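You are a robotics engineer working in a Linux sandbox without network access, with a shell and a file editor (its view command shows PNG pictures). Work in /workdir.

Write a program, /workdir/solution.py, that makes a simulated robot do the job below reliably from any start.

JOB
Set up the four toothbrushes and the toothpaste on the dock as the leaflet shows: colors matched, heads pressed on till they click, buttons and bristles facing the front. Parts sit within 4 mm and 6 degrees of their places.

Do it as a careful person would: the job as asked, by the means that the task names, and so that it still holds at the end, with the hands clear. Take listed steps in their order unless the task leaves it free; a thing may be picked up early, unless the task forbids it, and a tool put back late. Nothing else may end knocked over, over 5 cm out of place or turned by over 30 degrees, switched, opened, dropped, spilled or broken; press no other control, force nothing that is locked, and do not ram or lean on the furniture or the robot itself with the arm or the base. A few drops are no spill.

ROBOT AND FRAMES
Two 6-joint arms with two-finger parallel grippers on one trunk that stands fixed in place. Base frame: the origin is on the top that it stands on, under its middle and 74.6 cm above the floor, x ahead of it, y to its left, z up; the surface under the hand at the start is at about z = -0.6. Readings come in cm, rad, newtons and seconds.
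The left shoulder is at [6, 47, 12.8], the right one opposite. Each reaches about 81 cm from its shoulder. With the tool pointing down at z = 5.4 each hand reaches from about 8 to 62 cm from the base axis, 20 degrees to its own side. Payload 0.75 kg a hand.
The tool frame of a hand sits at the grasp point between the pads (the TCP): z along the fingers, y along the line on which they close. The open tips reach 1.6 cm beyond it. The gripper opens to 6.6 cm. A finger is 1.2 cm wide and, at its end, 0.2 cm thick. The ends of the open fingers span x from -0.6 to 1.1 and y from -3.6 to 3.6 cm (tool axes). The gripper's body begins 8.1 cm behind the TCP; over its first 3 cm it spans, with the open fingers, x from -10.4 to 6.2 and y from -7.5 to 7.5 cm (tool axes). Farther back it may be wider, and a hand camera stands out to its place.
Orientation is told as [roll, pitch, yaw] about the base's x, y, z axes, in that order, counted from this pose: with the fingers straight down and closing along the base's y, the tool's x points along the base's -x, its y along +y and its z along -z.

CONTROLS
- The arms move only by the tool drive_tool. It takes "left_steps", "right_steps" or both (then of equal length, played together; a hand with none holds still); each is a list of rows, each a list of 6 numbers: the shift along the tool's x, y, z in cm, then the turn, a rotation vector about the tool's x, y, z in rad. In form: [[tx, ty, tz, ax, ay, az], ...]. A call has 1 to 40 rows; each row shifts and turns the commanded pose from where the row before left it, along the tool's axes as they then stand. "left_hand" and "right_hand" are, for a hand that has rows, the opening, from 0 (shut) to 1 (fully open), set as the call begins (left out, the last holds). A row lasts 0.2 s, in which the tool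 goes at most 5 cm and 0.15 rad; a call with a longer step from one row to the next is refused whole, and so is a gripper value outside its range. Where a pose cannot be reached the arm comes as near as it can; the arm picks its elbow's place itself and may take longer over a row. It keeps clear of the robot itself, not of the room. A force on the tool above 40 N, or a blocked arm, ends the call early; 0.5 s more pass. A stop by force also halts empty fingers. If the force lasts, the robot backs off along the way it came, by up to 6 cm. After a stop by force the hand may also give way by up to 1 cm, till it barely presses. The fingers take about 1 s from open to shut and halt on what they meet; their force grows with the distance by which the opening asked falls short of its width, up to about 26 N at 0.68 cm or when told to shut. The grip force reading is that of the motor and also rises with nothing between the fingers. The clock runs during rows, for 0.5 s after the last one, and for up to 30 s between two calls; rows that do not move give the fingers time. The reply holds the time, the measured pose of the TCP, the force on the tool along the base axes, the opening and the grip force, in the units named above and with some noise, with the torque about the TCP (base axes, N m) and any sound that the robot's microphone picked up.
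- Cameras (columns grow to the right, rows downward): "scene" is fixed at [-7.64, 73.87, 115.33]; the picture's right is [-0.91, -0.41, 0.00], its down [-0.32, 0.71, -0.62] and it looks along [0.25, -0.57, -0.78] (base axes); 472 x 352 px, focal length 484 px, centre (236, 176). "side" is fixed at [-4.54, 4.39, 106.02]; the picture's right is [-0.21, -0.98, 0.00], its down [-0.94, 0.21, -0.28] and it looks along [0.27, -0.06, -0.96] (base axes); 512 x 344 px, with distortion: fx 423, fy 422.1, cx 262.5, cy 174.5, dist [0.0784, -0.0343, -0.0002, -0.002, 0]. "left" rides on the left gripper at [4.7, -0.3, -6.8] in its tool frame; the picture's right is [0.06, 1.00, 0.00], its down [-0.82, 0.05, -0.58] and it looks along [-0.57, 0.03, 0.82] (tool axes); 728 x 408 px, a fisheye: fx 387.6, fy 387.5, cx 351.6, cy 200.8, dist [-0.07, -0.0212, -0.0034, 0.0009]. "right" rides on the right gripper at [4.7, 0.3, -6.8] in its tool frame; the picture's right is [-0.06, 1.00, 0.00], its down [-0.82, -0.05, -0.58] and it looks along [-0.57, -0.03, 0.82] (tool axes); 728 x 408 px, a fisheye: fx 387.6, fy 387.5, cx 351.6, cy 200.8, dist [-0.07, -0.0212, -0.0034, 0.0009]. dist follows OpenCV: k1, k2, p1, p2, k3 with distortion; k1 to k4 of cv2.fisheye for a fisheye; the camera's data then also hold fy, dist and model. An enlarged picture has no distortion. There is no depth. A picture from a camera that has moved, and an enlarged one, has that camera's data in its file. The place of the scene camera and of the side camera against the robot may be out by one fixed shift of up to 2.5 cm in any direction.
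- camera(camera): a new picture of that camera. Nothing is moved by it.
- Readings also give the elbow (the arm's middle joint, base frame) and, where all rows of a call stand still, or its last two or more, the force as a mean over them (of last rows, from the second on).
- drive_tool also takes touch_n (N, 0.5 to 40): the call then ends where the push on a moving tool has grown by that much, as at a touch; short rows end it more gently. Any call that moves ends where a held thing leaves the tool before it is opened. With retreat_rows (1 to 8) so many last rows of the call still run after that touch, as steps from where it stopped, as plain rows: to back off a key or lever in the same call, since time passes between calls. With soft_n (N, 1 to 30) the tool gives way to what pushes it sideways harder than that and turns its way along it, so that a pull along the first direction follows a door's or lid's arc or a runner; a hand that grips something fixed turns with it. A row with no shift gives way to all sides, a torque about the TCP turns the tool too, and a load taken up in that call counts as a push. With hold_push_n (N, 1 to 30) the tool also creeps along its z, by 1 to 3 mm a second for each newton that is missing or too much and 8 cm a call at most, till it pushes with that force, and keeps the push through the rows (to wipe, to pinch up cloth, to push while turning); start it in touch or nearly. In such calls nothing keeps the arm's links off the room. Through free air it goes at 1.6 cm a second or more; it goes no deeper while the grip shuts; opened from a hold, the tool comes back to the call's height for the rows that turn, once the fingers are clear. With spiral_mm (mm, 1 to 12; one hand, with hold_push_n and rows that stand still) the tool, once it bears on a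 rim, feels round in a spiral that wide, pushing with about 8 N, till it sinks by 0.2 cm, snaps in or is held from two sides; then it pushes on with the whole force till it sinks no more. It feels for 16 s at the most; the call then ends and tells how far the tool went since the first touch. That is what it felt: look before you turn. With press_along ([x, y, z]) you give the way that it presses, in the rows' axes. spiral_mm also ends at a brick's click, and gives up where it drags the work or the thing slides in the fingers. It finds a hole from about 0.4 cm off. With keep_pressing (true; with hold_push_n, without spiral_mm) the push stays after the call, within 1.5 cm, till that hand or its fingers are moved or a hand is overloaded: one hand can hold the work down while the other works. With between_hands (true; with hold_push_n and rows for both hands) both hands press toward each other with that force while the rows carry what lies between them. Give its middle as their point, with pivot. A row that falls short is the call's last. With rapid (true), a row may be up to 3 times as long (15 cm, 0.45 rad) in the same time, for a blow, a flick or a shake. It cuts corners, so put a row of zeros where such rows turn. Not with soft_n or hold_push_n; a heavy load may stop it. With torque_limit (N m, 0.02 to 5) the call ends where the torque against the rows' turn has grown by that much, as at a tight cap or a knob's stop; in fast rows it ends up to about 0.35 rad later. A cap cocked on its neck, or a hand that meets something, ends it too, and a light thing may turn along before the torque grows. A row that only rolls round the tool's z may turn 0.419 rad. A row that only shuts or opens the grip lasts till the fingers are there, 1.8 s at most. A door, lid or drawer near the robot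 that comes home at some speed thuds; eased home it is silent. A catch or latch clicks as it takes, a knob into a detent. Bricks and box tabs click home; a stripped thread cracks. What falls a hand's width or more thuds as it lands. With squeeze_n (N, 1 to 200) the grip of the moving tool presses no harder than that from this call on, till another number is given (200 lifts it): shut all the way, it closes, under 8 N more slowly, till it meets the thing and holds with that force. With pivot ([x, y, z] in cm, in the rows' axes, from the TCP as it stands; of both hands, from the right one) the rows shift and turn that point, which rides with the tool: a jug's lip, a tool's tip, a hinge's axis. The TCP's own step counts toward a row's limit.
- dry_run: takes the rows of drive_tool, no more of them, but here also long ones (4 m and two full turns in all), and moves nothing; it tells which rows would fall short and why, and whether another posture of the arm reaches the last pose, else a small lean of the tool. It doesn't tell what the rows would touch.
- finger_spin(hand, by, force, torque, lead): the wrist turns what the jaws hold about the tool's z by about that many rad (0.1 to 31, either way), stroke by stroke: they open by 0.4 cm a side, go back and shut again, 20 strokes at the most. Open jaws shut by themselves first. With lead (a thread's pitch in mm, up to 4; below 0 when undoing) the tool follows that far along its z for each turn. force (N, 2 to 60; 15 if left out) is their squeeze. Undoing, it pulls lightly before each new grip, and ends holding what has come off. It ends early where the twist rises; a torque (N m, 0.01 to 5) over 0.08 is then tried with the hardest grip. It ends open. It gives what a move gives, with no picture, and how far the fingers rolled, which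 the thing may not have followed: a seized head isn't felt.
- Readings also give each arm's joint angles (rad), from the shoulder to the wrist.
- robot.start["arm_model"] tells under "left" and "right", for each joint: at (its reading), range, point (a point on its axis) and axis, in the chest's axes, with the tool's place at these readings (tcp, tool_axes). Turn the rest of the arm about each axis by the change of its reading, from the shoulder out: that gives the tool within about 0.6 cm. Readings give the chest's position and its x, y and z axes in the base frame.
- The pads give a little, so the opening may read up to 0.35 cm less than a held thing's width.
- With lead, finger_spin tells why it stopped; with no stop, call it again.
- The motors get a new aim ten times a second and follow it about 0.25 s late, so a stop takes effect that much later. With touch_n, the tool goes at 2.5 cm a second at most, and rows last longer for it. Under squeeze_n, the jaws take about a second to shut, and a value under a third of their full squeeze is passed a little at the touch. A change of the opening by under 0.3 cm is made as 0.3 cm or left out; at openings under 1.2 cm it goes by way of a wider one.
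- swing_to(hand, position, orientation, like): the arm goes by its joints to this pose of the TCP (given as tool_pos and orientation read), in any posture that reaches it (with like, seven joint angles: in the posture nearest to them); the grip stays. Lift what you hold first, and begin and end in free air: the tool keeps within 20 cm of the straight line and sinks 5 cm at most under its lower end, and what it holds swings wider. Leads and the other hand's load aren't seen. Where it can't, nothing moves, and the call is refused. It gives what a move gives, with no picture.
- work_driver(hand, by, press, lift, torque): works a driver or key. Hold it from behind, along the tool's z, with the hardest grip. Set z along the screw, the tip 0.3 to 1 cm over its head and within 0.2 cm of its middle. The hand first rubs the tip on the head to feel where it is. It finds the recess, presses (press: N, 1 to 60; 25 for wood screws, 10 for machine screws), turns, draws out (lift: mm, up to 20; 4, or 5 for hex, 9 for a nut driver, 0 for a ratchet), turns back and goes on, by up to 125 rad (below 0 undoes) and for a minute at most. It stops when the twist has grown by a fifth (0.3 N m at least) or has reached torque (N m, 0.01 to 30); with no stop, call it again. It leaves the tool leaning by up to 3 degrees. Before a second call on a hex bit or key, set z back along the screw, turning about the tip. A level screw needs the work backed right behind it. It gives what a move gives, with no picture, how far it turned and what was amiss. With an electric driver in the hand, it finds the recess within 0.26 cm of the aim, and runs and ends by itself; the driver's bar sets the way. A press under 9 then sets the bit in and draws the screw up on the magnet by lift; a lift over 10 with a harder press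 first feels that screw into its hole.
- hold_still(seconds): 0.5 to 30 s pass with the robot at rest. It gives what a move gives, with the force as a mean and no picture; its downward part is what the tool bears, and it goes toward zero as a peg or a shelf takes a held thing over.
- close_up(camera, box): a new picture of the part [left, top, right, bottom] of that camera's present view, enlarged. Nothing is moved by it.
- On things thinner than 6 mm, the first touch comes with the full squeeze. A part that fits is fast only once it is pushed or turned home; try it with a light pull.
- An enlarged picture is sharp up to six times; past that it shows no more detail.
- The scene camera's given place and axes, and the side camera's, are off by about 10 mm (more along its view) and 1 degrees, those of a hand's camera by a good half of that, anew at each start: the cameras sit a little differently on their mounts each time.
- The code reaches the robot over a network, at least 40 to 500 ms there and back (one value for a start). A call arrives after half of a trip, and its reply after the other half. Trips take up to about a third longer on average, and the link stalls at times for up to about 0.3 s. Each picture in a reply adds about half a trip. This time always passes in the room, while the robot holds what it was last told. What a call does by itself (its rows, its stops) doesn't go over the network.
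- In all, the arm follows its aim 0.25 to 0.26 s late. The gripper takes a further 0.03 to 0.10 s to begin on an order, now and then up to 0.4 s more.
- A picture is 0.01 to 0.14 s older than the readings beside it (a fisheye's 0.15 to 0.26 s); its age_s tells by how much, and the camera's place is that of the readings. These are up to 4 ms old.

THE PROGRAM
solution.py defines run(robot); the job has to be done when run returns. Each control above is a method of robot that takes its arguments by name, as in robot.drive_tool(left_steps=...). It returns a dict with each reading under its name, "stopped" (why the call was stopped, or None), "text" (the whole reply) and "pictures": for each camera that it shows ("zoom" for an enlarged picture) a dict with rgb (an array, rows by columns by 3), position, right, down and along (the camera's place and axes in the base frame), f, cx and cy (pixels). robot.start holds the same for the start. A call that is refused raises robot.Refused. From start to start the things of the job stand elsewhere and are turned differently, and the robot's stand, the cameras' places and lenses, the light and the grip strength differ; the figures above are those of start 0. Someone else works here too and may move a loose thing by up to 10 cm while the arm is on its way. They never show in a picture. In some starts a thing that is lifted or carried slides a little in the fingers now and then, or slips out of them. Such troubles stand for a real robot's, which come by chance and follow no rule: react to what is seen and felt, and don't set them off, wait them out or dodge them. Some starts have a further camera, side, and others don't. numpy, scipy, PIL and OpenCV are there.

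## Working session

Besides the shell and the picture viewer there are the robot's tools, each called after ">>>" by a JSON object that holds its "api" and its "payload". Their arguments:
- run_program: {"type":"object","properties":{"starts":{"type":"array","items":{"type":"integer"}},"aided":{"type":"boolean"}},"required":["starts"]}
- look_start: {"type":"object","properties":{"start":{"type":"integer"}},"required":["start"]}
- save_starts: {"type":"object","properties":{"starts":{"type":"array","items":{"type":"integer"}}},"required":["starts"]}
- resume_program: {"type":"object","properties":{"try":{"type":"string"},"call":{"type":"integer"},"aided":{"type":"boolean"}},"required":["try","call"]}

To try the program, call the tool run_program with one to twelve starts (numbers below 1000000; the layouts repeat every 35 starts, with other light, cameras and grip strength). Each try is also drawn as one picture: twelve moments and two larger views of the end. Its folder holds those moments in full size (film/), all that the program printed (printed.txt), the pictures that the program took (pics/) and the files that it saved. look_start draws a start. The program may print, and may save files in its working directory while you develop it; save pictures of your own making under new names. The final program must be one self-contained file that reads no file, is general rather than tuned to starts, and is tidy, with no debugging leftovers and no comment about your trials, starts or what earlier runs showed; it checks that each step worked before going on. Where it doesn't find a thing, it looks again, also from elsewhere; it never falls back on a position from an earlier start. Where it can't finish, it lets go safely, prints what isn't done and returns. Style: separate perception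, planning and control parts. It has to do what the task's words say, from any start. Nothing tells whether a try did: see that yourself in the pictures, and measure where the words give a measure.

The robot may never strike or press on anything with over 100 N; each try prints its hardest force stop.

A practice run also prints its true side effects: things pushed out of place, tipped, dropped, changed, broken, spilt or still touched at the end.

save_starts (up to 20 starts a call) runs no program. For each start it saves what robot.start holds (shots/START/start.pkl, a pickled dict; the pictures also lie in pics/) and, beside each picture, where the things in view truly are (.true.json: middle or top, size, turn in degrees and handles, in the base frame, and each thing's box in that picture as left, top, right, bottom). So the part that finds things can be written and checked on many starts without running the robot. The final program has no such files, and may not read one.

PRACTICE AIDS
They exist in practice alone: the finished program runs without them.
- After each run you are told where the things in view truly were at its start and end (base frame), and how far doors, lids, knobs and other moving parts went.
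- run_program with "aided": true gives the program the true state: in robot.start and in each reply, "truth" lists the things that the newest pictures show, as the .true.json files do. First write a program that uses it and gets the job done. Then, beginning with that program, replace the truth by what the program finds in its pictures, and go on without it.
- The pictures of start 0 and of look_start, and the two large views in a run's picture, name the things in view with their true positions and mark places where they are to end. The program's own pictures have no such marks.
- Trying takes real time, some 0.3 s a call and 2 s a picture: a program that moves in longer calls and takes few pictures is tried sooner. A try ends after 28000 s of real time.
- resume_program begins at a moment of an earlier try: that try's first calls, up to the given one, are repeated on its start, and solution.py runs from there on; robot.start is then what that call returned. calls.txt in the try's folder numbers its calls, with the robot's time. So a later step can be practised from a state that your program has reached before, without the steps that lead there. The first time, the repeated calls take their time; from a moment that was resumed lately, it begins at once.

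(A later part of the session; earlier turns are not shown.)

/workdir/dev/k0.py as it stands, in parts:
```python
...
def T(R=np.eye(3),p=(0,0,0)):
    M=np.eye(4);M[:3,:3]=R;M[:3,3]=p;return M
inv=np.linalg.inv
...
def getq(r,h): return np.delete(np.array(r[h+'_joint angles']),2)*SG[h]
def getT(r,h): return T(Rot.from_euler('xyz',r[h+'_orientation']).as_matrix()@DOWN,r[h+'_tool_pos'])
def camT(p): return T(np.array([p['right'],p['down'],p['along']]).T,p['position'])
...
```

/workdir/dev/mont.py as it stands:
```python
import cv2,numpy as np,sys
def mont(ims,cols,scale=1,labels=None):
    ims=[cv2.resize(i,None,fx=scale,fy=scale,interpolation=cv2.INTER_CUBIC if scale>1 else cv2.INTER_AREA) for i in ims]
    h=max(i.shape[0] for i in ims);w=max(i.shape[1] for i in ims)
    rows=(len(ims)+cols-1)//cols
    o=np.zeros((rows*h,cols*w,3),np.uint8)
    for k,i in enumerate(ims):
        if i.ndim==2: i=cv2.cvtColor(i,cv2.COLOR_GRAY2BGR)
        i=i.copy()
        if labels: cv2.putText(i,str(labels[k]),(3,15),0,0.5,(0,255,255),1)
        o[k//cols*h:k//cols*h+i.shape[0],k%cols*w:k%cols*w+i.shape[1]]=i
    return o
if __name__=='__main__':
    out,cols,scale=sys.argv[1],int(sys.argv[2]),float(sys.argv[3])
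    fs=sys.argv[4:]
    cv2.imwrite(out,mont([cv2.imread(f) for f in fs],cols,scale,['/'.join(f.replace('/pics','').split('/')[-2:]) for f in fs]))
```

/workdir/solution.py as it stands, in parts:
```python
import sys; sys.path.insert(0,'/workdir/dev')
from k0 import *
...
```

```bash
cd /workdir
mkdir -p src; cat > src/00_geometry.py <<'E'
"""Set up the toothbrush station: handles, rings, heads, covers and toothpaste, in the leaflet's order.

The file has five parts: geometry and models, perception, planning, control and the job itself.
Lengths are in cm, angles in rad.  A pose is a 4x4 matrix.  A part's frame has its origin in the
middle of its foot, z up its axis and -y toward its front (button, bristles, the dock's FRONT).
"""
import cv2
import numpy as np
from scipy.optimize import least_squares
from scipy.spatial.transform import Rotation

cv2.setNumThreads(1)
DEG = np.pi / 180


# ======================================================================================
# Geometry
# ======================================================================================

def turn(axis, angle):
    """Pose(s) turned about the x (0), y (1) or z (2) axis."""
    angle = np.asarray(angle, float)
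    pose = np.zeros(angle.shape + (4, 4))
    i, j = (axis + 1) % 3, (axis + 2) % 3
    pose[..., axis, axis] = pose[..., 3, 3] = 1
    pose[..., i, i] = pose[..., j, j] = np.cos(angle)
    pose[..., j, i] = np.sin(angle)
    pose[..., i, j] = -pose[..., j, i]
    return pose


def shift(offset):
    """Pose(s) shifted by the offset."""
    offset = np.asarray(offset, float)
    pose = np.tile(np.eye(4), offset.shape[:-1] + (1, 1))
    pose[..., :3, 3] = offset
    return pose


def up(height):
    return shift([0, 0, height])


def inverse(pose):
    return np.linalg.inv(pose)


def apply(pose, points):
    """Points (n x 3) carried by a pose or by a stack of poses."""
    return points @ np.swapaxes(pose[..., :3, :3], -1, -2) + pose[..., None, :3, 3]


def from_twist(twist):
    """Pose from a shift and a rotation vector."""
    pose = shift(twist[:3])
    pose[:3, :3] = Rotation.from_rotvec(twist[3:]).as_matrix()
    return pose


def to_twist(pose):
    return np.concatenate([pose[..., :3, 3], Rotation.from_matrix(pose[..., :3, :3]).as_rotvec()], -1)


def adjoint(pose):
    """Matrix that takes a small twist from the pose's own frame to the outer frame."""
    rotation = pose[:3, :3]
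    return np.block([[rotation, np.cross(pose[:3, 3], rotation.T).T], [np.zeros((3, 3)), rotation]])


def spread(pose, frame, shifts, turns):
    """Covariance, in the frame of `pose`, of independent shifts and turns along the axes of `frame`."""
    root = adjoint(inverse(pose) @ frame) * np.r_[np.broadcast_to(shifts, 3), np.broadcast_to(turns, 3)]
    return root @ root.T


def norm(vectors):
    return np.sqrt(np.einsum('...i,...i', vectors, vectors))


def unit(vectors):
    return vectors / (norm(vectors)[..., None] + 1e-12)


def wrap(angle):
    return (angle + np.pi) % (2 * np.pi) - np.pi


def yaw_of(pose):
    return np.arctan2(pose[1, 0] - pose[0, 1], pose[0, 0] + pose[1, 1])


def tilt_of(pose):
    return np.arccos(np.clip(pose[2, 2], -1, 1))
E
cat > src/10_shapes.py <<'E'
# ======================================================================================
# Models of the things
# ======================================================================================

class Shape:
    """The look of a thing: solids that hide and cast outlines, and fixed edges such as rims."""

    def __init__(self):
        self.cones = np.zeros((0, 6))     # x, y, z0, r0, z1, r1
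        self.boxes = np.zeros((0, 2, 3))  # low corner, high corner
        self.flanks = np.zeros((0, 6))    # x, y, z, r, dr/dz, weight
        self.marks = np.zeros((0, 7))     # point, tangent, weight

    def lathe(self, profile, step, weight=1.0, at=(0, 0)):
        """Add a solid of revolution, given as (z, r) pairs."""
        for (z0, r0), (z1, r1) in zip(profile, profile[1:]):
            self.cones = np.vstack([self.cones, [*at, z0, r0, z1, r1]])
            count = round((z1 - z0) / step)
            slope = (r1 - r0) / (z1 - z0)
            for z in z0 + (np.arange(count) + 0.5) * (z1 - z0) / max(count, 1):
                self.flanks = np.vstack([self.flanks, [*at, z, r0 + slope * (z - z0), slope, weight]])
        return self

    def box(self, low, high):
        self.boxes = np.concatenate([self.boxes, [[low, high]]])
        return self

    def loop(self, points, weight=1.0):
        """Add a smooth closed edge through the points."""
        tangents = unit(np.roll(points, -1, 0) - np.roll(points, 1, 0))
        self.marks = np.vstack([self.marks, np.c_[points, tangents, np.full(len(points), weight)]])
        return self

    def rim(self, z, r, count, weight=1.0, at=(0, 0)):
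        angles = (np.arange(count) + 0.5) * 2 * np.pi / count
        return self.loop(np.c_[at[0] + r * np.cos(angles), at[1] + r * np.sin(angles), np.full(count, z)], weight)

    def line(self, corners, step, weight=1.0):
        """Add straight edges from corner to corner."""
        corners = np.array(corners, float)
        for a, b in zip(corners, corners[1:]):
            count = max(1, round(norm(b - a) / step))
            for share in (np.arange(count) + 0.5) / count:
                self.marks = np.vstack([self.marks, [*(a + share * (b - a)), *unit(b - a), weight]])
        return self

    def edges(self, eye):
        """All edge samples (point, tangent, weight) for an eye in the shape's frame, hidden or not."""
        x, y, z, r, slope, weight = self.flanks.T
        toward = np.arctan2(eye[1] - y, eye[0] - x)
        cosine = (r + slope * (eye[2] - z)) / (np.hypot(eye[0] - x, eye[1] - y) + 1e-9)
        samples = [self.marks]
        for side in (1, -1):
            angle = toward + side * np.arccos(np.clip(cosine, -1, 1))
            c, s = np.cos(angle), np.sin(angle)
            samples.append(np.stack([x + r * c, y + r * s, z, slope * c, slope * s, np.ones_like(z),
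                                     weight * (np.abs(cosine) < 0.95)], 1))
        return np.vstack(samples)

    def outline(self, eye):
        """The edge samples that the shape itself does not hide."""
        samples = self.edges(eye)
        return samples[(samples[:, 6] > 0) & ~self.hides(eye, samples[:, :3], -0.015)]

    def hides(self, eye, points, margin):
        """Which points lie behind the solids, grown by the margin."""
        ray = eye - points + 1e-9
        hidden = np.zeros(len(points), bool)
        if len(self.cones):
            x, y, z0, r0, z1, r1 = self.cones.T
            slope = (r1 - r0) / (z1 - z0)
            (px, py, pz), (dx, dy, dz) = points.T[..., None], ray.T[..., None]
            ta, tb = (z0 - margin - pz) / dz, (z1 + margin - pz) / dz
            first, last = np.maximum(np.minimum(ta, tb), 0), np.minimum(np.maximum(ta, tb), 1)
            radius, growth = r0 + margin + slope * (pz - z0), slope * dz
            a = dx * dx + dy * dy - growth * growth
            b = (px - x) * dx + (py - y) * dy - radius * growth
            c = (px - x) ** 2 + (py - y) ** 2 - radius * radius
            for t in (first, last, np.clip(-b / (a + 1e-12), first, last)):
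                hidden |= ((first < last) & ((a * t + 2 * b) * t + c < 0)).any(1)
        for low, high in self.boxes:
            ta, tb = (low - margin - points) / ray, (high + margin - points) / ray
            hidden |= np.maximum(np.minimum(ta, tb).max(1), 0) < np.minimum(np.maximum(ta, tb).min(1), 1)
        return hidden
E
cat > src/30_fit.py <<'E'
class Fit:
    """Where a shape was found: pose, its covariance, the share of its edges that were seen (score),
    and the share that could be seen at all (shown)."""

    def __init__(self, pose, cov, score, shown):
        self.pose, self.cov, self.score, self.shown = pose, cov, score, shown


def visible_edges(view, shape, pose, others):
    """Edge samples of a shape that a view can show, and the share that they are of its outline."""
    samples = shape.outline(apply(inverse(pose), view.eye[None])[0])
    points = apply(pose, samples[:, :3])
    seen = view.shows(points)
    for other_shape, other_pose in others:
        back = inverse(other_pose)
        seen[seen] = ~other_shape.hides(apply(back, view.eye[None])[0], apply(back, points[seen]), 0.05)
    return samples[seen], samples[seen, 6].sum() / (samples[:, 6].sum() + 1e-9)


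def edge_motion(view, pose, samples):
    """Pixels and picture normals of edge samples, and how a twist of the pose moves them along these."""
    relative = view.back @ pose
    points = apply(relative, samples[:, :3])
    tangents = samples[:, 3:6] @ relative[:3, :3].T
    flat = points[:, :2] / points[:, 2:]
    along = unit(tangents[:, :2] - flat * tangents[:, 2:])
    normals = np.stack([-along[:, 1], along[:, 0]], 1)
    pull = (np.c_[normals, -(normals * flat).sum(1)] * view.f / points[:, 2:]) @ relative[:3, :3]
    return flat * view.f + view.centre, normals, np.c_[pull, np.cross(samples[:, :3], pull)]


def align(motion, offsets, strengths, weights, pull, starts, width):
    """Slide edge samples onto picture edges from several starts; return the best step and its information.

    Steps are in units of the prior's deviations, and `pull` is where the prior's middle lies."""
    trust = 60 / max(weights.sum(), 40)
    squares = (motion[:, :, None] * motion[:, None, :]).reshape(len(motion), -1)
    steps = starts
    for sigma in np.geomspace(max(width, 1.5), 1.2, 9 if width > 3 else 4):
        gaps = offsets - (steps @ motion.T).astype(np.float32)[..., None]
        shares = strengths * np.exp(gaps * gaps * np.float32(-0.5 / sigma ** 2))
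        match = shares.max(2)
        shares *= (weights * trust / (shares.sum(2) + 0.25))[..., None] / sigma
        information = (shares.sum(2) @ squares).reshape(-1, 6, 6) + np.eye(6)
        steps = np.linalg.solve(information, ((shares * offsets).sum(2) @ motion + pull)[..., None])[..., 0]
    best = np.argmax(match @ weights / weights.sum() - 0.004 * ((steps - pull) ** 2).sum(1))
    return steps[best], information[best], match[best] @ weights / weights.sum()


def fit_shape(views, shape, pose, cov, others=(), tries=40):
    """Fit a shape to the edges in the views, near a pose with the given covariance.

    `others` lists (shape, pose) of things that may hide it."""
    values, vectors = np.linalg.eigh(cov)
    root = vectors * np.sqrt(np.maximum(values, 1e-12))
    scatter = np.random.default_rng(0).normal(size=(tries, 6)) * 1.2
    scatter[0] = 0
    gone = np.zeros(6)
    for scale, count in ((1, tries), (0.25, max(1, tries // 4)), (0, 1)):
        found, shown = [], 0
        for view in views:
            samples, share = visible_edges(view, shape, pose, others)
            if len(samples) >= 8:
                pixels, normals, motion = edge_motion(view, pose, samples)
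                motion = motion @ root
                reach = int(np.clip(2.8 * scale * np.percentile(norm(motion), 80), 6, 110))
                found.append((motion, *view.edges_across(pixels, normals, reach), samples[:, 6]))
                shown = max(shown, share)
        if not found:
            return Fit(pose, cov, 0.0, 0.0)
        motion, offsets, strengths, weights = (np.concatenate(column) for column in zip(*found))
        width = min(0.6 * scale * np.median(norm(motion)), 25)
        step, information, score = align(motion, offsets, strengths, weights, -gone, scale * scatter[:count], width)
        pose = pose @ from_twist(root @ step)
        gone += step
    return Fit(pose, root @ np.linalg.inv(information) @ root.T, score, shown)
E
cat > src/20_view.py <<'E'
# ======================================================================================
# Perception
# ======================================================================================

class View:
    """An undistorted picture with its camera's pose; `free` marks the pixels that the fingers leave."""

    def __init__(self, picture, pose):
        self.rgb = cv2.GaussianBlur(np.ascontiguousarray(picture['rgb'], np.uint8), (0, 0), 0.8)
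        self.f = picture['f']
        self.centre = np.array([picture['cx'], picture['cy']]) - 0.5
        self.size = np.array(self.rgb.shape[1::-1])
        self.free = np.ones(self.rgb.shape[:2], np.uint8)
        self.place(pose)

    def place(self, pose):
        self.pose, self.back, self.eye = pose, inverse(pose), pose[:3, 3]

    def project(self, points):
        local = points @ self.back[:3, :3].T + self.back[:3, 3]
        return local[..., :2] / np.maximum(local[..., 2:], 1e-3) * self.f + self.centre

    def shows(self, points):
        pixels = self.project(points)
        inside = ((pixels > 3) & (pixels < self.size - 4)).all(-1)
        cells = np.where(inside[..., None], pixels + 0.5, 0).astype(int)
        return inside & (self.free[cells[..., 1], cells[..., 0]] > 0)

    def edges_across(self, pixels, normals, reach, keep=5):
        """Offsets and strengths (0 to 1) of the clearest edges on a line across each pixel."""
        across = np.arange(-reach - 2, reach + 3)[None, :, None] * normals[:, None] + pixels[:, None]
        along = normals[:, None, ::-1] * [1, -1]
        lines = [cv2.remap(self.rgb, (across + side * along).astype(np.float32), None, cv2.INTER_LINEAR,
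                           borderMode=cv2.BORDER_REPLICATE).astype(np.float32) for side in (-3, -1, 1, 3)]
        mean = sum(lines) / 4
        rise = norm(mean[:, 2:] - mean[:, :-2])
        askew = norm(lines[3] - lines[0])[:, 2:-2] / 3
        before, here, after = rise[:, :-2], rise[:, 1:-1], rise[:, 2:]
        contrast = np.maximum(here - askew, 0) / (mean[:, 2:-2].mean(2) + 60)
        strength = np.where((here > before) & (here >= after), contrast ** 2 / (contrast ** 2 + 0.03 ** 2), 0)
        offset = np.arange(-reach, reach + 1) + 0.5 * (after - before) / np.maximum(2 * here - before - after, 1e-3)
        best = np.argsort(strength * (np.abs(np.arange(-reach, reach + 1)) * 0.3 / reach - 1), 1)[:, :keep]
        strength = np.take_along_axis(strength, best, 1)
        return np.where(strength > 0, np.take_along_axis(offset, best, 1), 0).astype(np.float32), strength
E
cat > dev/build.py <<'E'
import glob,sys
src='\n\n'.join(open(f).read() for f in sorted(glob.glob('/workdir/src/*.py')))
open('/workdir/dev/lib.py','w').write(src)
if 'final' in sys.argv: open('/workdir/solution.py','w').write(src)
E
python3 dev/build.py
cat > dev/geo.py <<'E'
import sys; sys.path.insert(0,'/workdir/dev')
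from lib import *
import k0,pickle
from mont import mont
np.set_printoptions(precision=3,suppress=True,linewidth=160)
def darkmask(v):
    m=(cv2.blur(v.rgb,(5,5)).max(2)<45).astype(np.uint8)
    m=cv2.morphologyEx(m,cv2.MORPH_OPEN,np.ones((25,25),np.uint8))
    v.free=1-cv2.dilate(m,np.ones((25,25),np.uint8)); return v
def draw(v,shape,pose,im=None,col=(0,255,0),others=()):
    im=v.rgb[...,::-1].copy() if im is None else im
    s,_=visible_edges(v,shape,pose,others)
    for u in v.project(apply(pose,s[:,:3])): cv2.circle(im,tuple(int(a) for a in np.round(u*8)),8,col,-1,cv2.LINE_AA,3)
    return im
def geofit(make,P,views,poses,iters=4,sig=2.5,prior=0.1):
    names=list(P);x=np.array([P[n] for n in names],float)
    for it in range(iters):
        sh=make(dict(zip(names,x)));shs=[make(dict(zip(names,x+1e-5*np.eye(len(x))[i]))) for i in range(len(x))]
        H=np.eye(len(x))/prior**2;g=np.zeros(len(x));back=[];rs=[]
        for v,pose in zip(views,poses):
            eye=apply(inverse(pose),v.eye[None])[0];e=sh.edges(eye)
            ok=(e[:,6]>0)&~sh.hides(eye,e[:,:3],-0.015)&v.shows(apply(pose,e[:,:3]))
            px,n,J=edge_motion(v,pose,e[ok]);off,st=v.edges_across(px,n,int(3*sig+3))
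            w=st*np.exp(-.5*(off/sig)**2);k=w.argmax(1);r=off[np.arange(len(k)),k];w=w.max(1)
            G=np.stack([((s.edges(eye)[ok,:3]-e[ok,:3])/1e-5*J[:,:3]).sum(1) for s in shs],1)
            A=np.linalg.inv(J.T*w@J+np.eye(6)*np.r_[1,1,1,100,100,100]);B=J.T*w@G
            H+=G.T*w@G-B.T@A@B;g+=G.T@(w*r)-B.T@A@(J.T@(w*r));back.append((A,B,J.T@(w*r)));rs.append((np.sqrt((w*r*r).sum()/w.sum()),w.mean()))
        d=np.linalg.solve(H,g);x+=d
        for i,(A,B,b) in enumerate(back): poses[i]=poses[i]@from_twist(A@(b-B@d))
        sig=max(1,sig*.75)
    print('rms,w',np.mean(rs,0));print(' '.join('%s=%.3f(%.3f)'%t for t in zip(names,x,np.sqrt(np.diag(np.linalg.inv(H))))))
    return dict(zip(names,x))
E
cat > dev/g_dock.py <<'E'
from geo import *
import time
def make(p):
    s=Shape()
    for i in range(5):
        at=(p['x%d'%i],p['y']);ro,ri=(p['ro'],p['ri']) if i<4 else (p['Ro'],p['Ri']);top=4.2 if i<4 else p['top']
        s.lathe([(p['zp'],ro),(top,ro)],.9,.5,at).rim(top,ro,20,.7,at).rim(top,ri,20,1,at)
        if i<4: s.rim(p['b0'],ro+.01,16,1,at).rim(p['b1'],ro+.01,16,1,at)
    def ring(z,ins):
        R=p['R'];c=[]
        for k,(sx,sy) in enumerate([(1,1),(-1,1),(-1,-1),(1,-1)]):
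            for a in np.linspace(0,np.pi/2,5)+k*np.pi/2: c.append([sx*(16-R)+(R-ins)*np.cos(a),sy*(4.5-R)+(R-ins)*np.sin(a),z])
        return c+c[:1]
    s.line(ring(p['z1'],0),1.1).line(ring(p['z0'],p['ins']),1.1,.6)
    s.box([-15.9,-2,0],[15.9,2,1.3]).box([-13.5,-4.4,0],[13.5,4.4,1.3]).box([-15.1,-3.6,0],[15.1,3.6,1.3])
    return s
P=dict(x0=-12.5,x1=-6.5,x2=-.5,x3=5.5,x4=12,y=0,ro=2.0,ri=1.55,Ro=2.35,Ri=1.95,top=4.2,zp=1.5,b0=1.7,b1=2.2,R=2.8,z1=1.35,z0=.1,ins=0)
if __name__=='__main__':
    views=[];poses=[];meta=[]
    for no in (0,5,10,23):
        D=pickle.load(open(f'/workdir/runs/006_start{no}/log.pkl','rb'))
        t=D['start']['truth'][0];pose=shift(np.array(t['centre'])-[0,0,2.1])@turn(2,t['yaw']*DEG)
        for l in D['log']:
            views.append(darkmask(View(l['p'],k0.camT(l['p']))));poses.append(pose);meta.append(dict(no=no,h=l['h'],cmd=l['cmd'],q=k0.getq(l['r2'],l['h']),q1=k0.getq(l['r'],l['h']),tool=k0.getT(l['r2'],l['h']),cam=k0.camT(l['p']),truth=pose,f=l['r2'][l['h']+'_force'],tq=l['r2'][l['h']+'_wrist_torque']))
        del D
    for rnd in range(3):
        sh=make(P);t0=time.time();fits=[]
        for v,m,p0 in zip(views,meta,poses):
            f=fit_shape([v],sh,p0,spread(p0,v.pose,.7,2*DEG))
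            rng=np.random.default_rng(0)
            for k in range(12):
                if f.score>(.4,.55,.55)[rnd]: break
                p1=v.pose@from_twist(rng.normal(size=6)*[.5,.5,.5,.05,.05,.03])@v.back@m['truth']
                f=max(f,fit_shape([v],sh,p1,spread(p1,v.pose,.7,2*DEG)),key=lambda f:f.score)
            fits.append(f)
        sc=np.array([f.score for f in fits]);print(time.time()-t0,np.percentile(sc,[0,5,25,50,75,100]))
        poses=[f.pose for f in fits];ok=np.nonzero(sc>np.median(sc))[0]
        P=geofit(make,P,[views[i] for i in ok],[poses[i] for i in ok])
    for m,f,v in zip(meta,fits,views): m.update(rel=v.back@f.pose,cov=f.cov,score=f.score)
    pickle.dump(meta,open('/workdir/dev/calib.pkl','wb'))
    cv2.imwrite('/workdir/view/a.png',mont([draw(views[i],sh,poses[i]) for i in (2,100,np.argsort(sc)[0],np.argsort(sc)[12])],2,.9))
E
cd dev; time python3 g_dock.py
```

```text
11.672543287277222 [0.402 0.566 0.632 0.664 0.691 0.749]
rms,w [0.459 0.834]
x0=-12.490(0.003) x1=-6.485(0.003) x2=-0.478(0.003) x3=5.528(0.003) x4=12.202(0.003) y=0.004(0.001) ro=1.943(0.001) ri=1.480(0.001) Ro=2.284(0.002) Ri=1.884(0.002) top=4.256(0.003) zp=1.500(0.100) b0=1.642(0.003) b1=2.312(0.003) R=2.290(0.006) z1=1.386(0.003) z0=0.367(0.007) ins=-0.032(0.002)
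9.340716361999512 [0.563 0.773 0.832 0.853 0.875 0.919]
rms,w [0.44  0.851]
x0=-12.492(0.003) x1=-6.487(0.003) x2=-0.481(0.003) x3=5.527(0.003) x4=12.234(0.003) y=0.004(0.001) ro=1.944(0.001) ri=1.482(0.001) Ro=2.288(0.001) Ri=1.842(0.002) top=4.211(0.003) zp=1.500(0.100) b0=1.647(0.004) b1=2.318(0.003) R=2.246(0.006) z1=1.377(0.003) z0=0.506(0.006) ins=-0.070(0.001)
9.15844440460205 [0.57  0.776 0.83  0.859 0.881 0.927]
rms,w [0.451 0.847]
x0=-12.492(0.003) x1=-6.487(0.003) x2=-0.481(0.003) x3=5.525(0.003) x4=12.234(0.003) y=0.005(0.001) ro=1.944(0.001) ri=1.483(0.001) Ro=2.288(0.001) Ri=1.842(0.002) top=4.209(0.003) zp=1.500(0.100) b0=1.646(0.004) b1=2.317(0.003) R=2.249(0.006) z1=1.372(0.003) z0=0.622(0.005) ins=-0.100(0.001)
real	0m41.968s
user	0m40.259s
sys	0m0.806s
```

View /workdir/view/a.png

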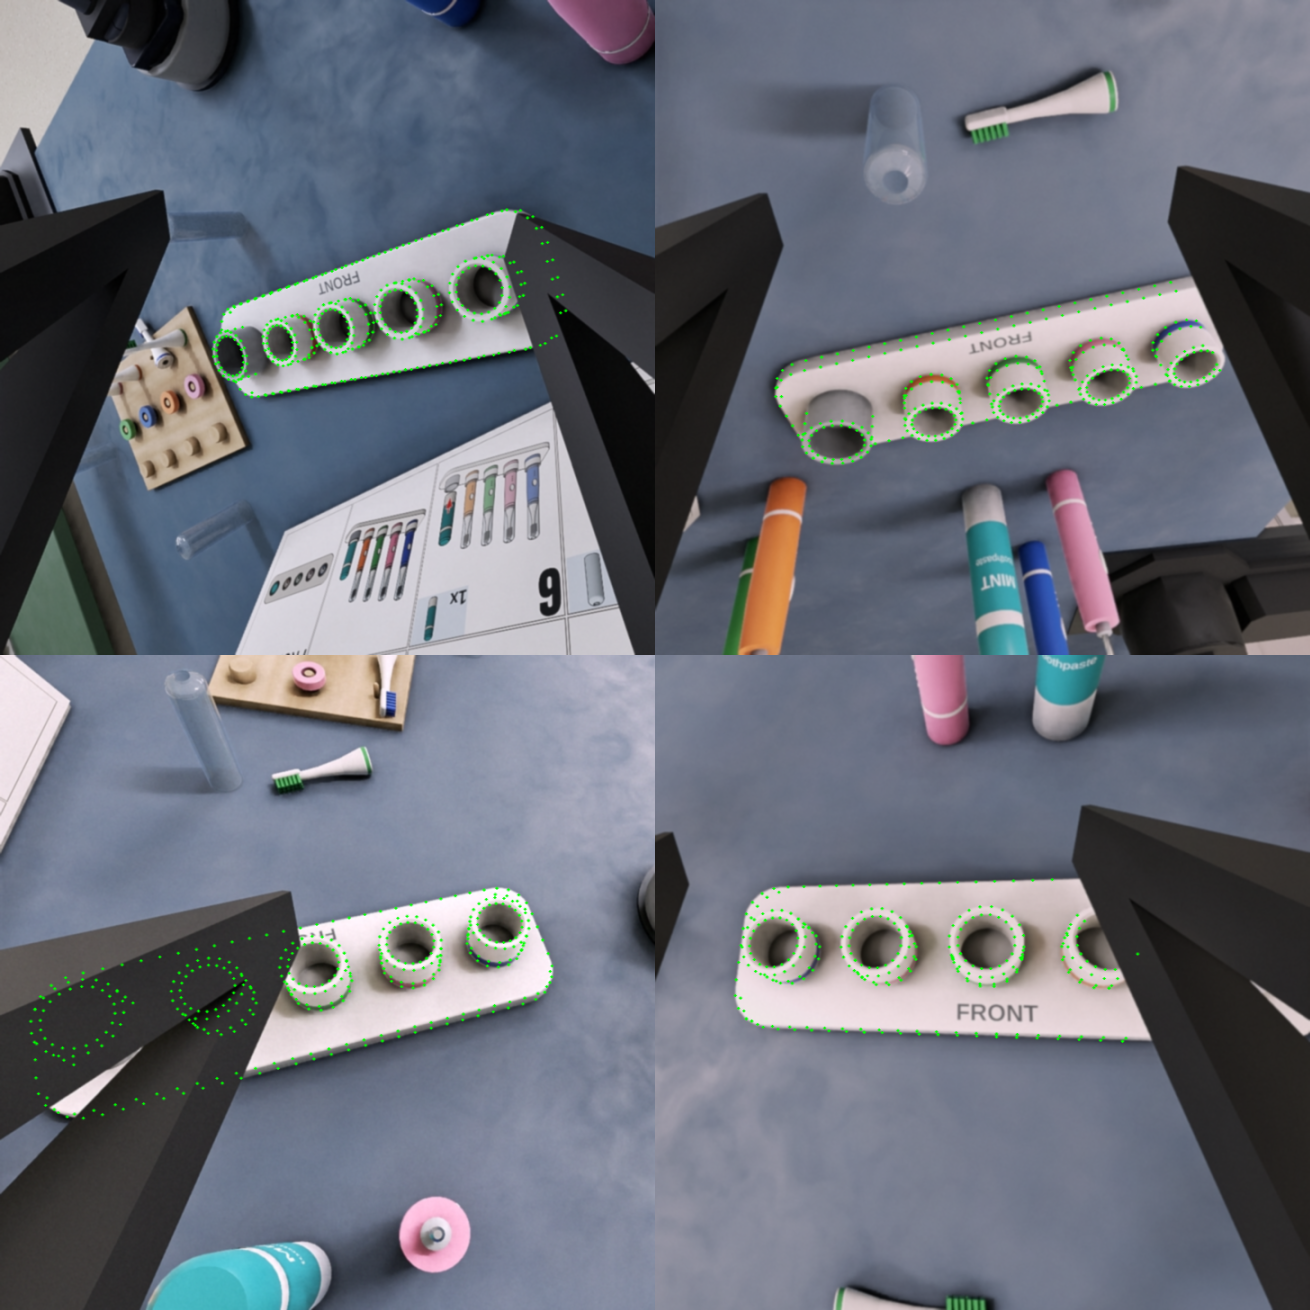

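```bash
cd /workdir
cd dev; sed -i "s/ring(p\['z0'\],p\['ins'\])/ring(p['z0'],0)/; s/^P=dict.*/P=dict(x0=-12.5,x1=-6.5,x2=-.5,x3=5.5,x4=12.2,y=0,ro=1.94,ri=1.49,Ro=2.29,Ri=1.85,top=4.2,zp=1.5,b0=1.65,b1=2.3,R=2.25,z1=1.38,z0=.25)/" g_dock.py; python3 g_dock.py | tail -1
cat > cal1.py <<'E'
from geo import *
M=pickle.load(open('calib.pkl','rb'))
def chain(h,q):
    F=[];A=shift(k0.SH[h])@turn(2,q[0]);F.append((A[:3,3],A[:3,2]))
    A=A@turn(1,q[1]);F.append((A[:3,3],A[:3,1]));c=[(A@[2,0,24,1])[:3]]
    A=A@shift([5.955,0,30])@turn(1,q[2]-np.pi/2);F.append((A[:3,3],A[:3,1]));c.append((A@[10.5,0,0,1])[:3])
    A=A@shift([30,0,0])@turn(0,q[3]);F.append((A[:3,3],A[:3,0]));c.append((A@[-5,0,0,1])[:3])
    A=A@turn(1,q[4]);F.append((A[:3,3],A[:3,1]));c.append((A@[4.7,0,1,1])[:3])
    A=A@turn(0,q[5]);F.append((A[:3,3],A[:3,0]));c.append((A@[11,0,1.5,1])[:3])
    m=[.79,.32,.41,.115,.5]
    J=np.array([np.r_[np.cross(a,(A@[20,0,0,1])[:3]-p),a] for p,a in F]).T
    tau=np.array([sum(np.cross(c[i]-p,[0,0,-9.81*m[i]])@a for i in range(max(j-1,0),5))/100 for j,(p,a) in enumerate(F)])
    return tau,J
import sys
for no in (0,5,10,23):
  for h in ('left','right'):
    L=[m for m in M if m['no']==no and m['h']==h]
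    mt=np.median([to_twist(inverse(k0.fk(h,m['q']))@m['cam']) for m in L],0);mount=from_twist(mt)
    prev=np.array([0.2,-0.7,1.7,0,1.7,0])
    for m in L:
        m['qc']=min(k0.ik(h,m['cam']@inverse(mount)) or [m['q']],key=lambda q:abs(q-m['q']).max())
        m['tau'],m['J']=chain(h,m['q']);m['dir']=np.sign(m['cmd']-prev);prev=m['cmd']
    if no==0: print('qc-q',np.std([m['qc']-m['q'] for m in L],0)*1e3,mt)
    def res(x,mode,raw=False):
        D=L[0]['truth']@from_twist(x[:6]);mo=from_twist(x[6:12])@mount;out=[]
        for m in L:
            q=m['qc']+x[12:18]
            if mode>0: q=q+x[18:24]*m['tau']
            if mode==2 or mode==4: q=q+x[24:30]*np.tanh(m['tau']/.05)
            if mode==3: q=q+x[24:30]*m['dir']
            if mode>=4: q=q+x[30:36]*(m['qc']-[0,0,1.5,0,1.5,0])
            C=k0.fk(h,q)
            if raw:
                E=D@inverse(m['rel'])@inverse(mo);d=to_twist(inverse(C)@E);d=np.r_[C[:3,:3]@d[:3],C[:3,:3]@d[3:]]
                out.append(np.r_[np.linalg.solve(m['J'],d)*1e3,to_twist(inverse(C@mo@m['rel'])@D)*[10,10,10,1e3,1e3,1e3]])
            else:
                e=to_twist(inverse(C@mo@m['rel'])@D)
                out.append(np.linalg.solve(np.linalg.cholesky(m['cov']*.1+np.diag([.03,.03,.03,.001,.001,.001])**2),e))
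        if raw: return np.array(out)
        return np.r_[np.concatenate(out),x/np.r_[[.1,.1,.1,.001,.001,.01],[1]*3,[.05]*3,[.1]*6,[.1]*6,[.03]*12]]
    for mode in range(6):
        s=least_squares(res,np.zeros(36),args=(mode,));R=res(s.x,mode,True)
        print(no,h,mode,'cost %.0f'%s.cost,np.round(R.std(0),1))
        if mode in (1,4): print('      ',np.round(s.x[6:9],2),*[np.round(s.x[i:j]*1e3).astype(int) for i,j in((9,12),(12,18),(18,24),(24,30),(30,36))])
E
python3 cal1.py
```

```text
x0=-12.485(0.003) x1=-6.482(0.003) x2=-0.477(0.003) x3=5.527(0.003) x4=12.231(0.003) y=0.004(0.001) ro=1.943(0.001) ri=1.482(0.001) Ro=2.287(0.001) Ri=1.840(0.002) top=4.214(0.003) zp=1.500(0.100) b0=1.654(0.004) b1=2.321(0.003) R=2.241(0.006) z1=1.390(0.003) z0=0.297(0.005)
qc-q [0.732 0.836 1.033 0.913 1.487 1.935] [ 4.614 -0.426 -6.921 -0.491 -0.462  1.458]
0 left 0 cost 165 [2.2 5.7 8.7 3.9 6.1 5.4 0.4 0.5 0.4 4.6 1.9 1.5]
0 left 1 cost 151 [2.4 5.3 7.7 3.6 5.5 4.9 0.4 0.4 0.5 4.3 1.9 1.4]
       [ 0.22  0.02 -0.67] [1 2 2] [ 11   6   3 -24   5   9] [ 0  0 -2 -4  4 14] [0 0 0 0 0 0] [0 0 0 0 0 0]
0 left 2 cost 149 [2.4 5.2 7.7 3.6 5.5 4.9 0.4 0.4 0.4 4.2 1.9 1.4]
0 left 3 cost 129 [2.5 5.1 7.4 3.3 5.4 4.8 0.3 0.4 0.4 4.  1.8 1.3]
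0 left 4 cost 139 [2.5 5.  7.3 3.5 5.3 4.9 0.4 0.4 0.4 4.  1.8 1.4]
       [ 0.22  0.03 -0.71] [2 2 2] [ 10  -9   5 -24   4   9] [  0   0  -2  -7   0 -14] [ 0 13  0  0  0  2] [ 0 -5 -2  0 -2 -1]
0 left 5 cost 141 [2.5 5.1 7.4 3.6 5.4 5.  0.4 0.4 0.4 4.  1.9 1.4]
qc-q [0.605 1.078 1.118 0.753 0.764 0.764] [ 4.739  0.291 -6.962 -0.469 -0.499  1.574]
0 right 0 cost 128 [2.5 2.3 4.5 3.4 3.8 4.3 0.5 0.4 0.4 3.  1.7 1.4]
0 right 1 cost 117 [2.5 2.2 4.6 3.5 3.8 4.4 0.4 0.3 0.4 3.  1.7 1.4]
       [ 0.24 -0.26  0.7 ] [ 1 -5 -5] [  5   4   6 -47  26 -20] [ 0  0 -1  4  5  4] [0 0 0 0 0 0] [0 0 0 0 0 0]
0 right 2 cost 115 [2.5 2.2 4.6 3.5 3.8 4.5 0.4 0.3 0.4 3.  1.7 1.4]
0 right 3 cost 113 [2.6 2.1 4.6 3.6 3.9 4.5 0.4 0.3 0.4 3.1 1.7 1.3]
0 right 4 cost 110 [2.6 2.2 4.4 3.5 3.6 4.1 0.4 0.3 0.3 2.9 1.7 1.4]
       [ 0.24 -0.26  0.72] [ 1 -5 -5] [  4   7  -5 -48  26 -20] [ 0 -2  3 -4  7 47] [ 0  1  0  1 -1 -3] [ 1  8 -2 -3  0  0]
0 right 5 cost 113 [2.6 2.2 4.4 3.5 3.7 4.1 0.4 0.3 0.3 2.9 1.7 1.3]
5 left 0 cost 212 [2.  3.5 4.9 2.3 3.8 3.8 0.7 0.4 0.3 2.8 2.2 1.6]
5 left 1 cost 200 [1.9 3.1 4.7 2.2 3.7 3.7 0.7 0.4 0.3 2.6 2.1 1.6]
       [-0.26  0.25  0.2 ] [ 11  -6 -10] [  2   3   4  -6  19 -40] [ 0  0 -5  3  4  2] [0 0 0 0 0 0] [0 0 0 0 0 0]
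5 left 2 cost 194 [1.9 3.1 4.7 2.3 3.7 3.7 0.7 0.3 0.3 2.6 2.1 1.6]
5 left 3 cost 152 [1.9 2.9 4.5 1.9 3.2 3.4 0.5 0.3 0.4 2.3 1.6 1.4]
5 left 4 cost 181 [2.1 3.  4.6 2.4 3.6 3.7 0.6 0.3 0.3 2.5 2.1 1.6]
       [-0.29  0.24  0.33] [ 12  -5 -10] [  5  18  -7  -6  22 -40] [ 0 -4 -2 -7 -1 50] [ 0  0 -1 -1  0 -3] [ 4 23  2 -6 -2  1]
5 left 5 cost 186 [2.1 3.  4.6 2.3 3.6 3.7 0.6 0.3 0.3 2.5 2.1 1.6]
5 right 0 cost 247 [3.  3.9 6.9 3.9 5.3 5.2 0.5 0.5 0.6 3.4 2.4 1.6]
5 right 1 cost 219 [2.6 3.9 6.8 3.6 5.1 4.6 0.5 0.5 0.5 3.1 2.3 1.6]
       [-0.37 -0.03  0.77] [-5  5 10] [ 24   3   3 -91  30  38] [ 0  0 -3  7  7  4] [0 0 0 0 0 0] [0 0 0 0 0 0]
5 right 2 cost 210 [2.6 3.9 7.  3.6 5.1 4.7 0.5 0.5 0.5 3.2 2.2 1.5]
5 right 3 cost 199 [2.6 3.9 6.9 3.2 5.3 4.4 0.5 0.5 0.5 2.9 2.2 1.5]
5 right 4 cost 200 [2.4 4.  7.1 3.6 5.1 4.8 0.5 0.5 0.5 3.2 2.1 1.5]
       [-0.37 -0.03  0.81] [-5  5  9] [ 24  18  -8 -92  30  38] [  0  -4   1   6   0 -50] [ 0  2 -1  0  1  3] [ 0 21  0  0 -1  0]
5 right 5 cost 206 [2.4 3.9 6.9 3.6 5.  4.6 0.5 0.5 0.5 3.2 2.2 1.5]
10 left 0 cost 382 [2.9 3.7 4.9 5.7 3.8 6.  0.6 0.8 0.5 3.5 2.5 2.1]
10 left 1 cost 336 [2.8 3.4 5.  6.2 3.6 7.  0.6 0.8 0.5 3.5 2.4 2. ]
       [0.48 0.07 0.22] [2 0 0] [-12  -7  -7  14 -20  -1] [ 0  0  1 12  3 -7] [0 0 0 0 0 0] [0 0 0 0 0 0]
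10 left 2 cost 325 [2.8 3.3 4.9 6.  3.5 6.7 0.7 0.8 0.5 3.4 2.4 2. ]
10 left 3 cost 233 [2.2 3.1 4.9 4.3 3.5 5.5 0.5 0.6 0.5 2.8 2.1 1.7]
10 left 4 cost 319 [2.8 3.2 4.9 5.9 3.7 6.7 0.7 0.8 0.5 3.2 2.5 2. ]
       [0.49 0.07 0.18] [2 0 0] [-12 -12  -6  14 -21  -1] [  0   1   2  15  -4 -20] [ 0 -1 -1 -1  1  2] [ 0 -8 -2  0 -2 -1]
10 left 5 cost 326 [2.8 3.2 4.9 6.  3.8 6.9 0.6 0.8 0.5 3.3 2.4 2. ]
10 right 0 cost 263 [2.7 4.8 9.2 7.3 5.5 7.4 0.7 0.7 0.5 4.4 2.1 1.5]
10 right 1 cost 257 [2.6 4.7 9.1 7.5 5.4 7.5 0.7 0.7 0.5 4.2 2.  1.5]
       [-0.13  0.44 -0.59] [-6  5 -1] [ 18  11  -7 -57  17  -5] [  0   0   0   1   1 -26] [0 0 0 0 0 0] [0 0 0 0 0 0]
10 right 2 cost 250 [2.6 4.8 9.3 7.4 5.6 7.5 0.6 0.7 0.5 4.2 1.9 1.5]
10 right 3 cost 219 [2.6 4.9 9.5 7.2 5.4 7.8 0.6 0.7 0.5 3.9 2.1 1.4]
10 right 4 cost 242 [2.7 5.1 9.8 7.5 5.8 7.7 0.6 0.7 0.5 4.2 2.  1.5]
       [-0.13  0.43 -0.59] [-6  5 -1] [ 20   9 -11 -57  17  -5] [   0    1    1    6    0 -137] [ 0  1 -1 -2  0  7] [-2 -4  0  0  0  0]
10 right 5 cost 251 [2.7 5.  9.8 7.6 5.7 7.8 0.6 0.7 0.6 4.3 2.1 1.5]
23 left 0 cost 160 [2.9 4.4 8.  8.6 6.9 9.3 0.6 0.5 0.6 4.3 2.4 1.2]
23 left 1 cost 150 [ 2.7  4.1  7.6 10.1  6.8 10.8  0.6  0.5  0.5  4.2  2.4  1.2]
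       [ 0.43 -0.08 -1.13] [-4  7 -6] [  6   5   6 -12   7 -25] [  0  -1  -3  -3   4 -16] [0 0 0 0 0 0] [0 0 0 0 0 0]
23 left 2 cost 146 [ 2.7  4.1  7.7 10.4  6.8 10.9  0.6  0.5  0.6  4.2  2.4  1.2]
23 left 3 cost 142 [ 2.7  4.1  7.6 10.4  6.7 10.9  0.6  0.5  0.5  4.1  2.4  1.1]
23 left 4 cost 137 [ 2.6  4.1  7.6  9.6  6.6 10.1  0.6  0.5  0.5  4.   2.3  1.2]
       [ 0.45 -0.08 -1.18] [-4  6 -6] [  8   3  -3 -12   9 -25] [  0  -1   0  -8   4 104] [ 0  1  0  0  0 -8] [ 2  2 -1 -1  1  0]
23 left 5 cost 140 [2.6 4.1 7.6 9.4 6.6 9.9 0.6 0.5 0.5 4.  2.4 1.2]
23 right 0 cost 202 [2.1 4.1 6.9 4.2 4.9 4.7 0.5 0.5 0.7 3.8 1.6 0.7]
23 right 1 cost 192 [2.1 4.3 7.1 4.1 4.9 4.7 0.5 0.5 0.7 3.8 1.5 0.7]
       [ 0.82  0.21 -0.42] [ 5  0 -7] [  3   0   9   9 -31 -29] [ 0  0 -1 -5 -3 -4] [0 0 0 0 0 0] [0 0 0 0 0 0]
23 right 2 cost 180 [2.1 4.3 7.  4.  4.9 4.6 0.5 0.5 0.7 3.8 1.4 0.7]
23 right 3 cost 132 [2.1 4.  7.  4.  4.9 4.8 0.4 0.4 0.5 3.6 1.5 0.8]
23 right 4 cost 163 [2.1 4.3 7.1 4.1 4.9 4.8 0.4 0.4 0.7 3.7 1.5 0.7]
       [ 0.84  0.21 -0.45] [ 5  0 -7] [  2  13  -6  10 -31 -29] [ 0 -4  4 -2 -5 15] [ 0  1 -1 -2 -1 -2] [ 1 18 -4 -2 -2  0]
23 right 5 cost 178 [2.1 4.3 7.2 4.3 4.8 4.9 0.5 0.4 0.7 3.6 1.6 0.7]
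```

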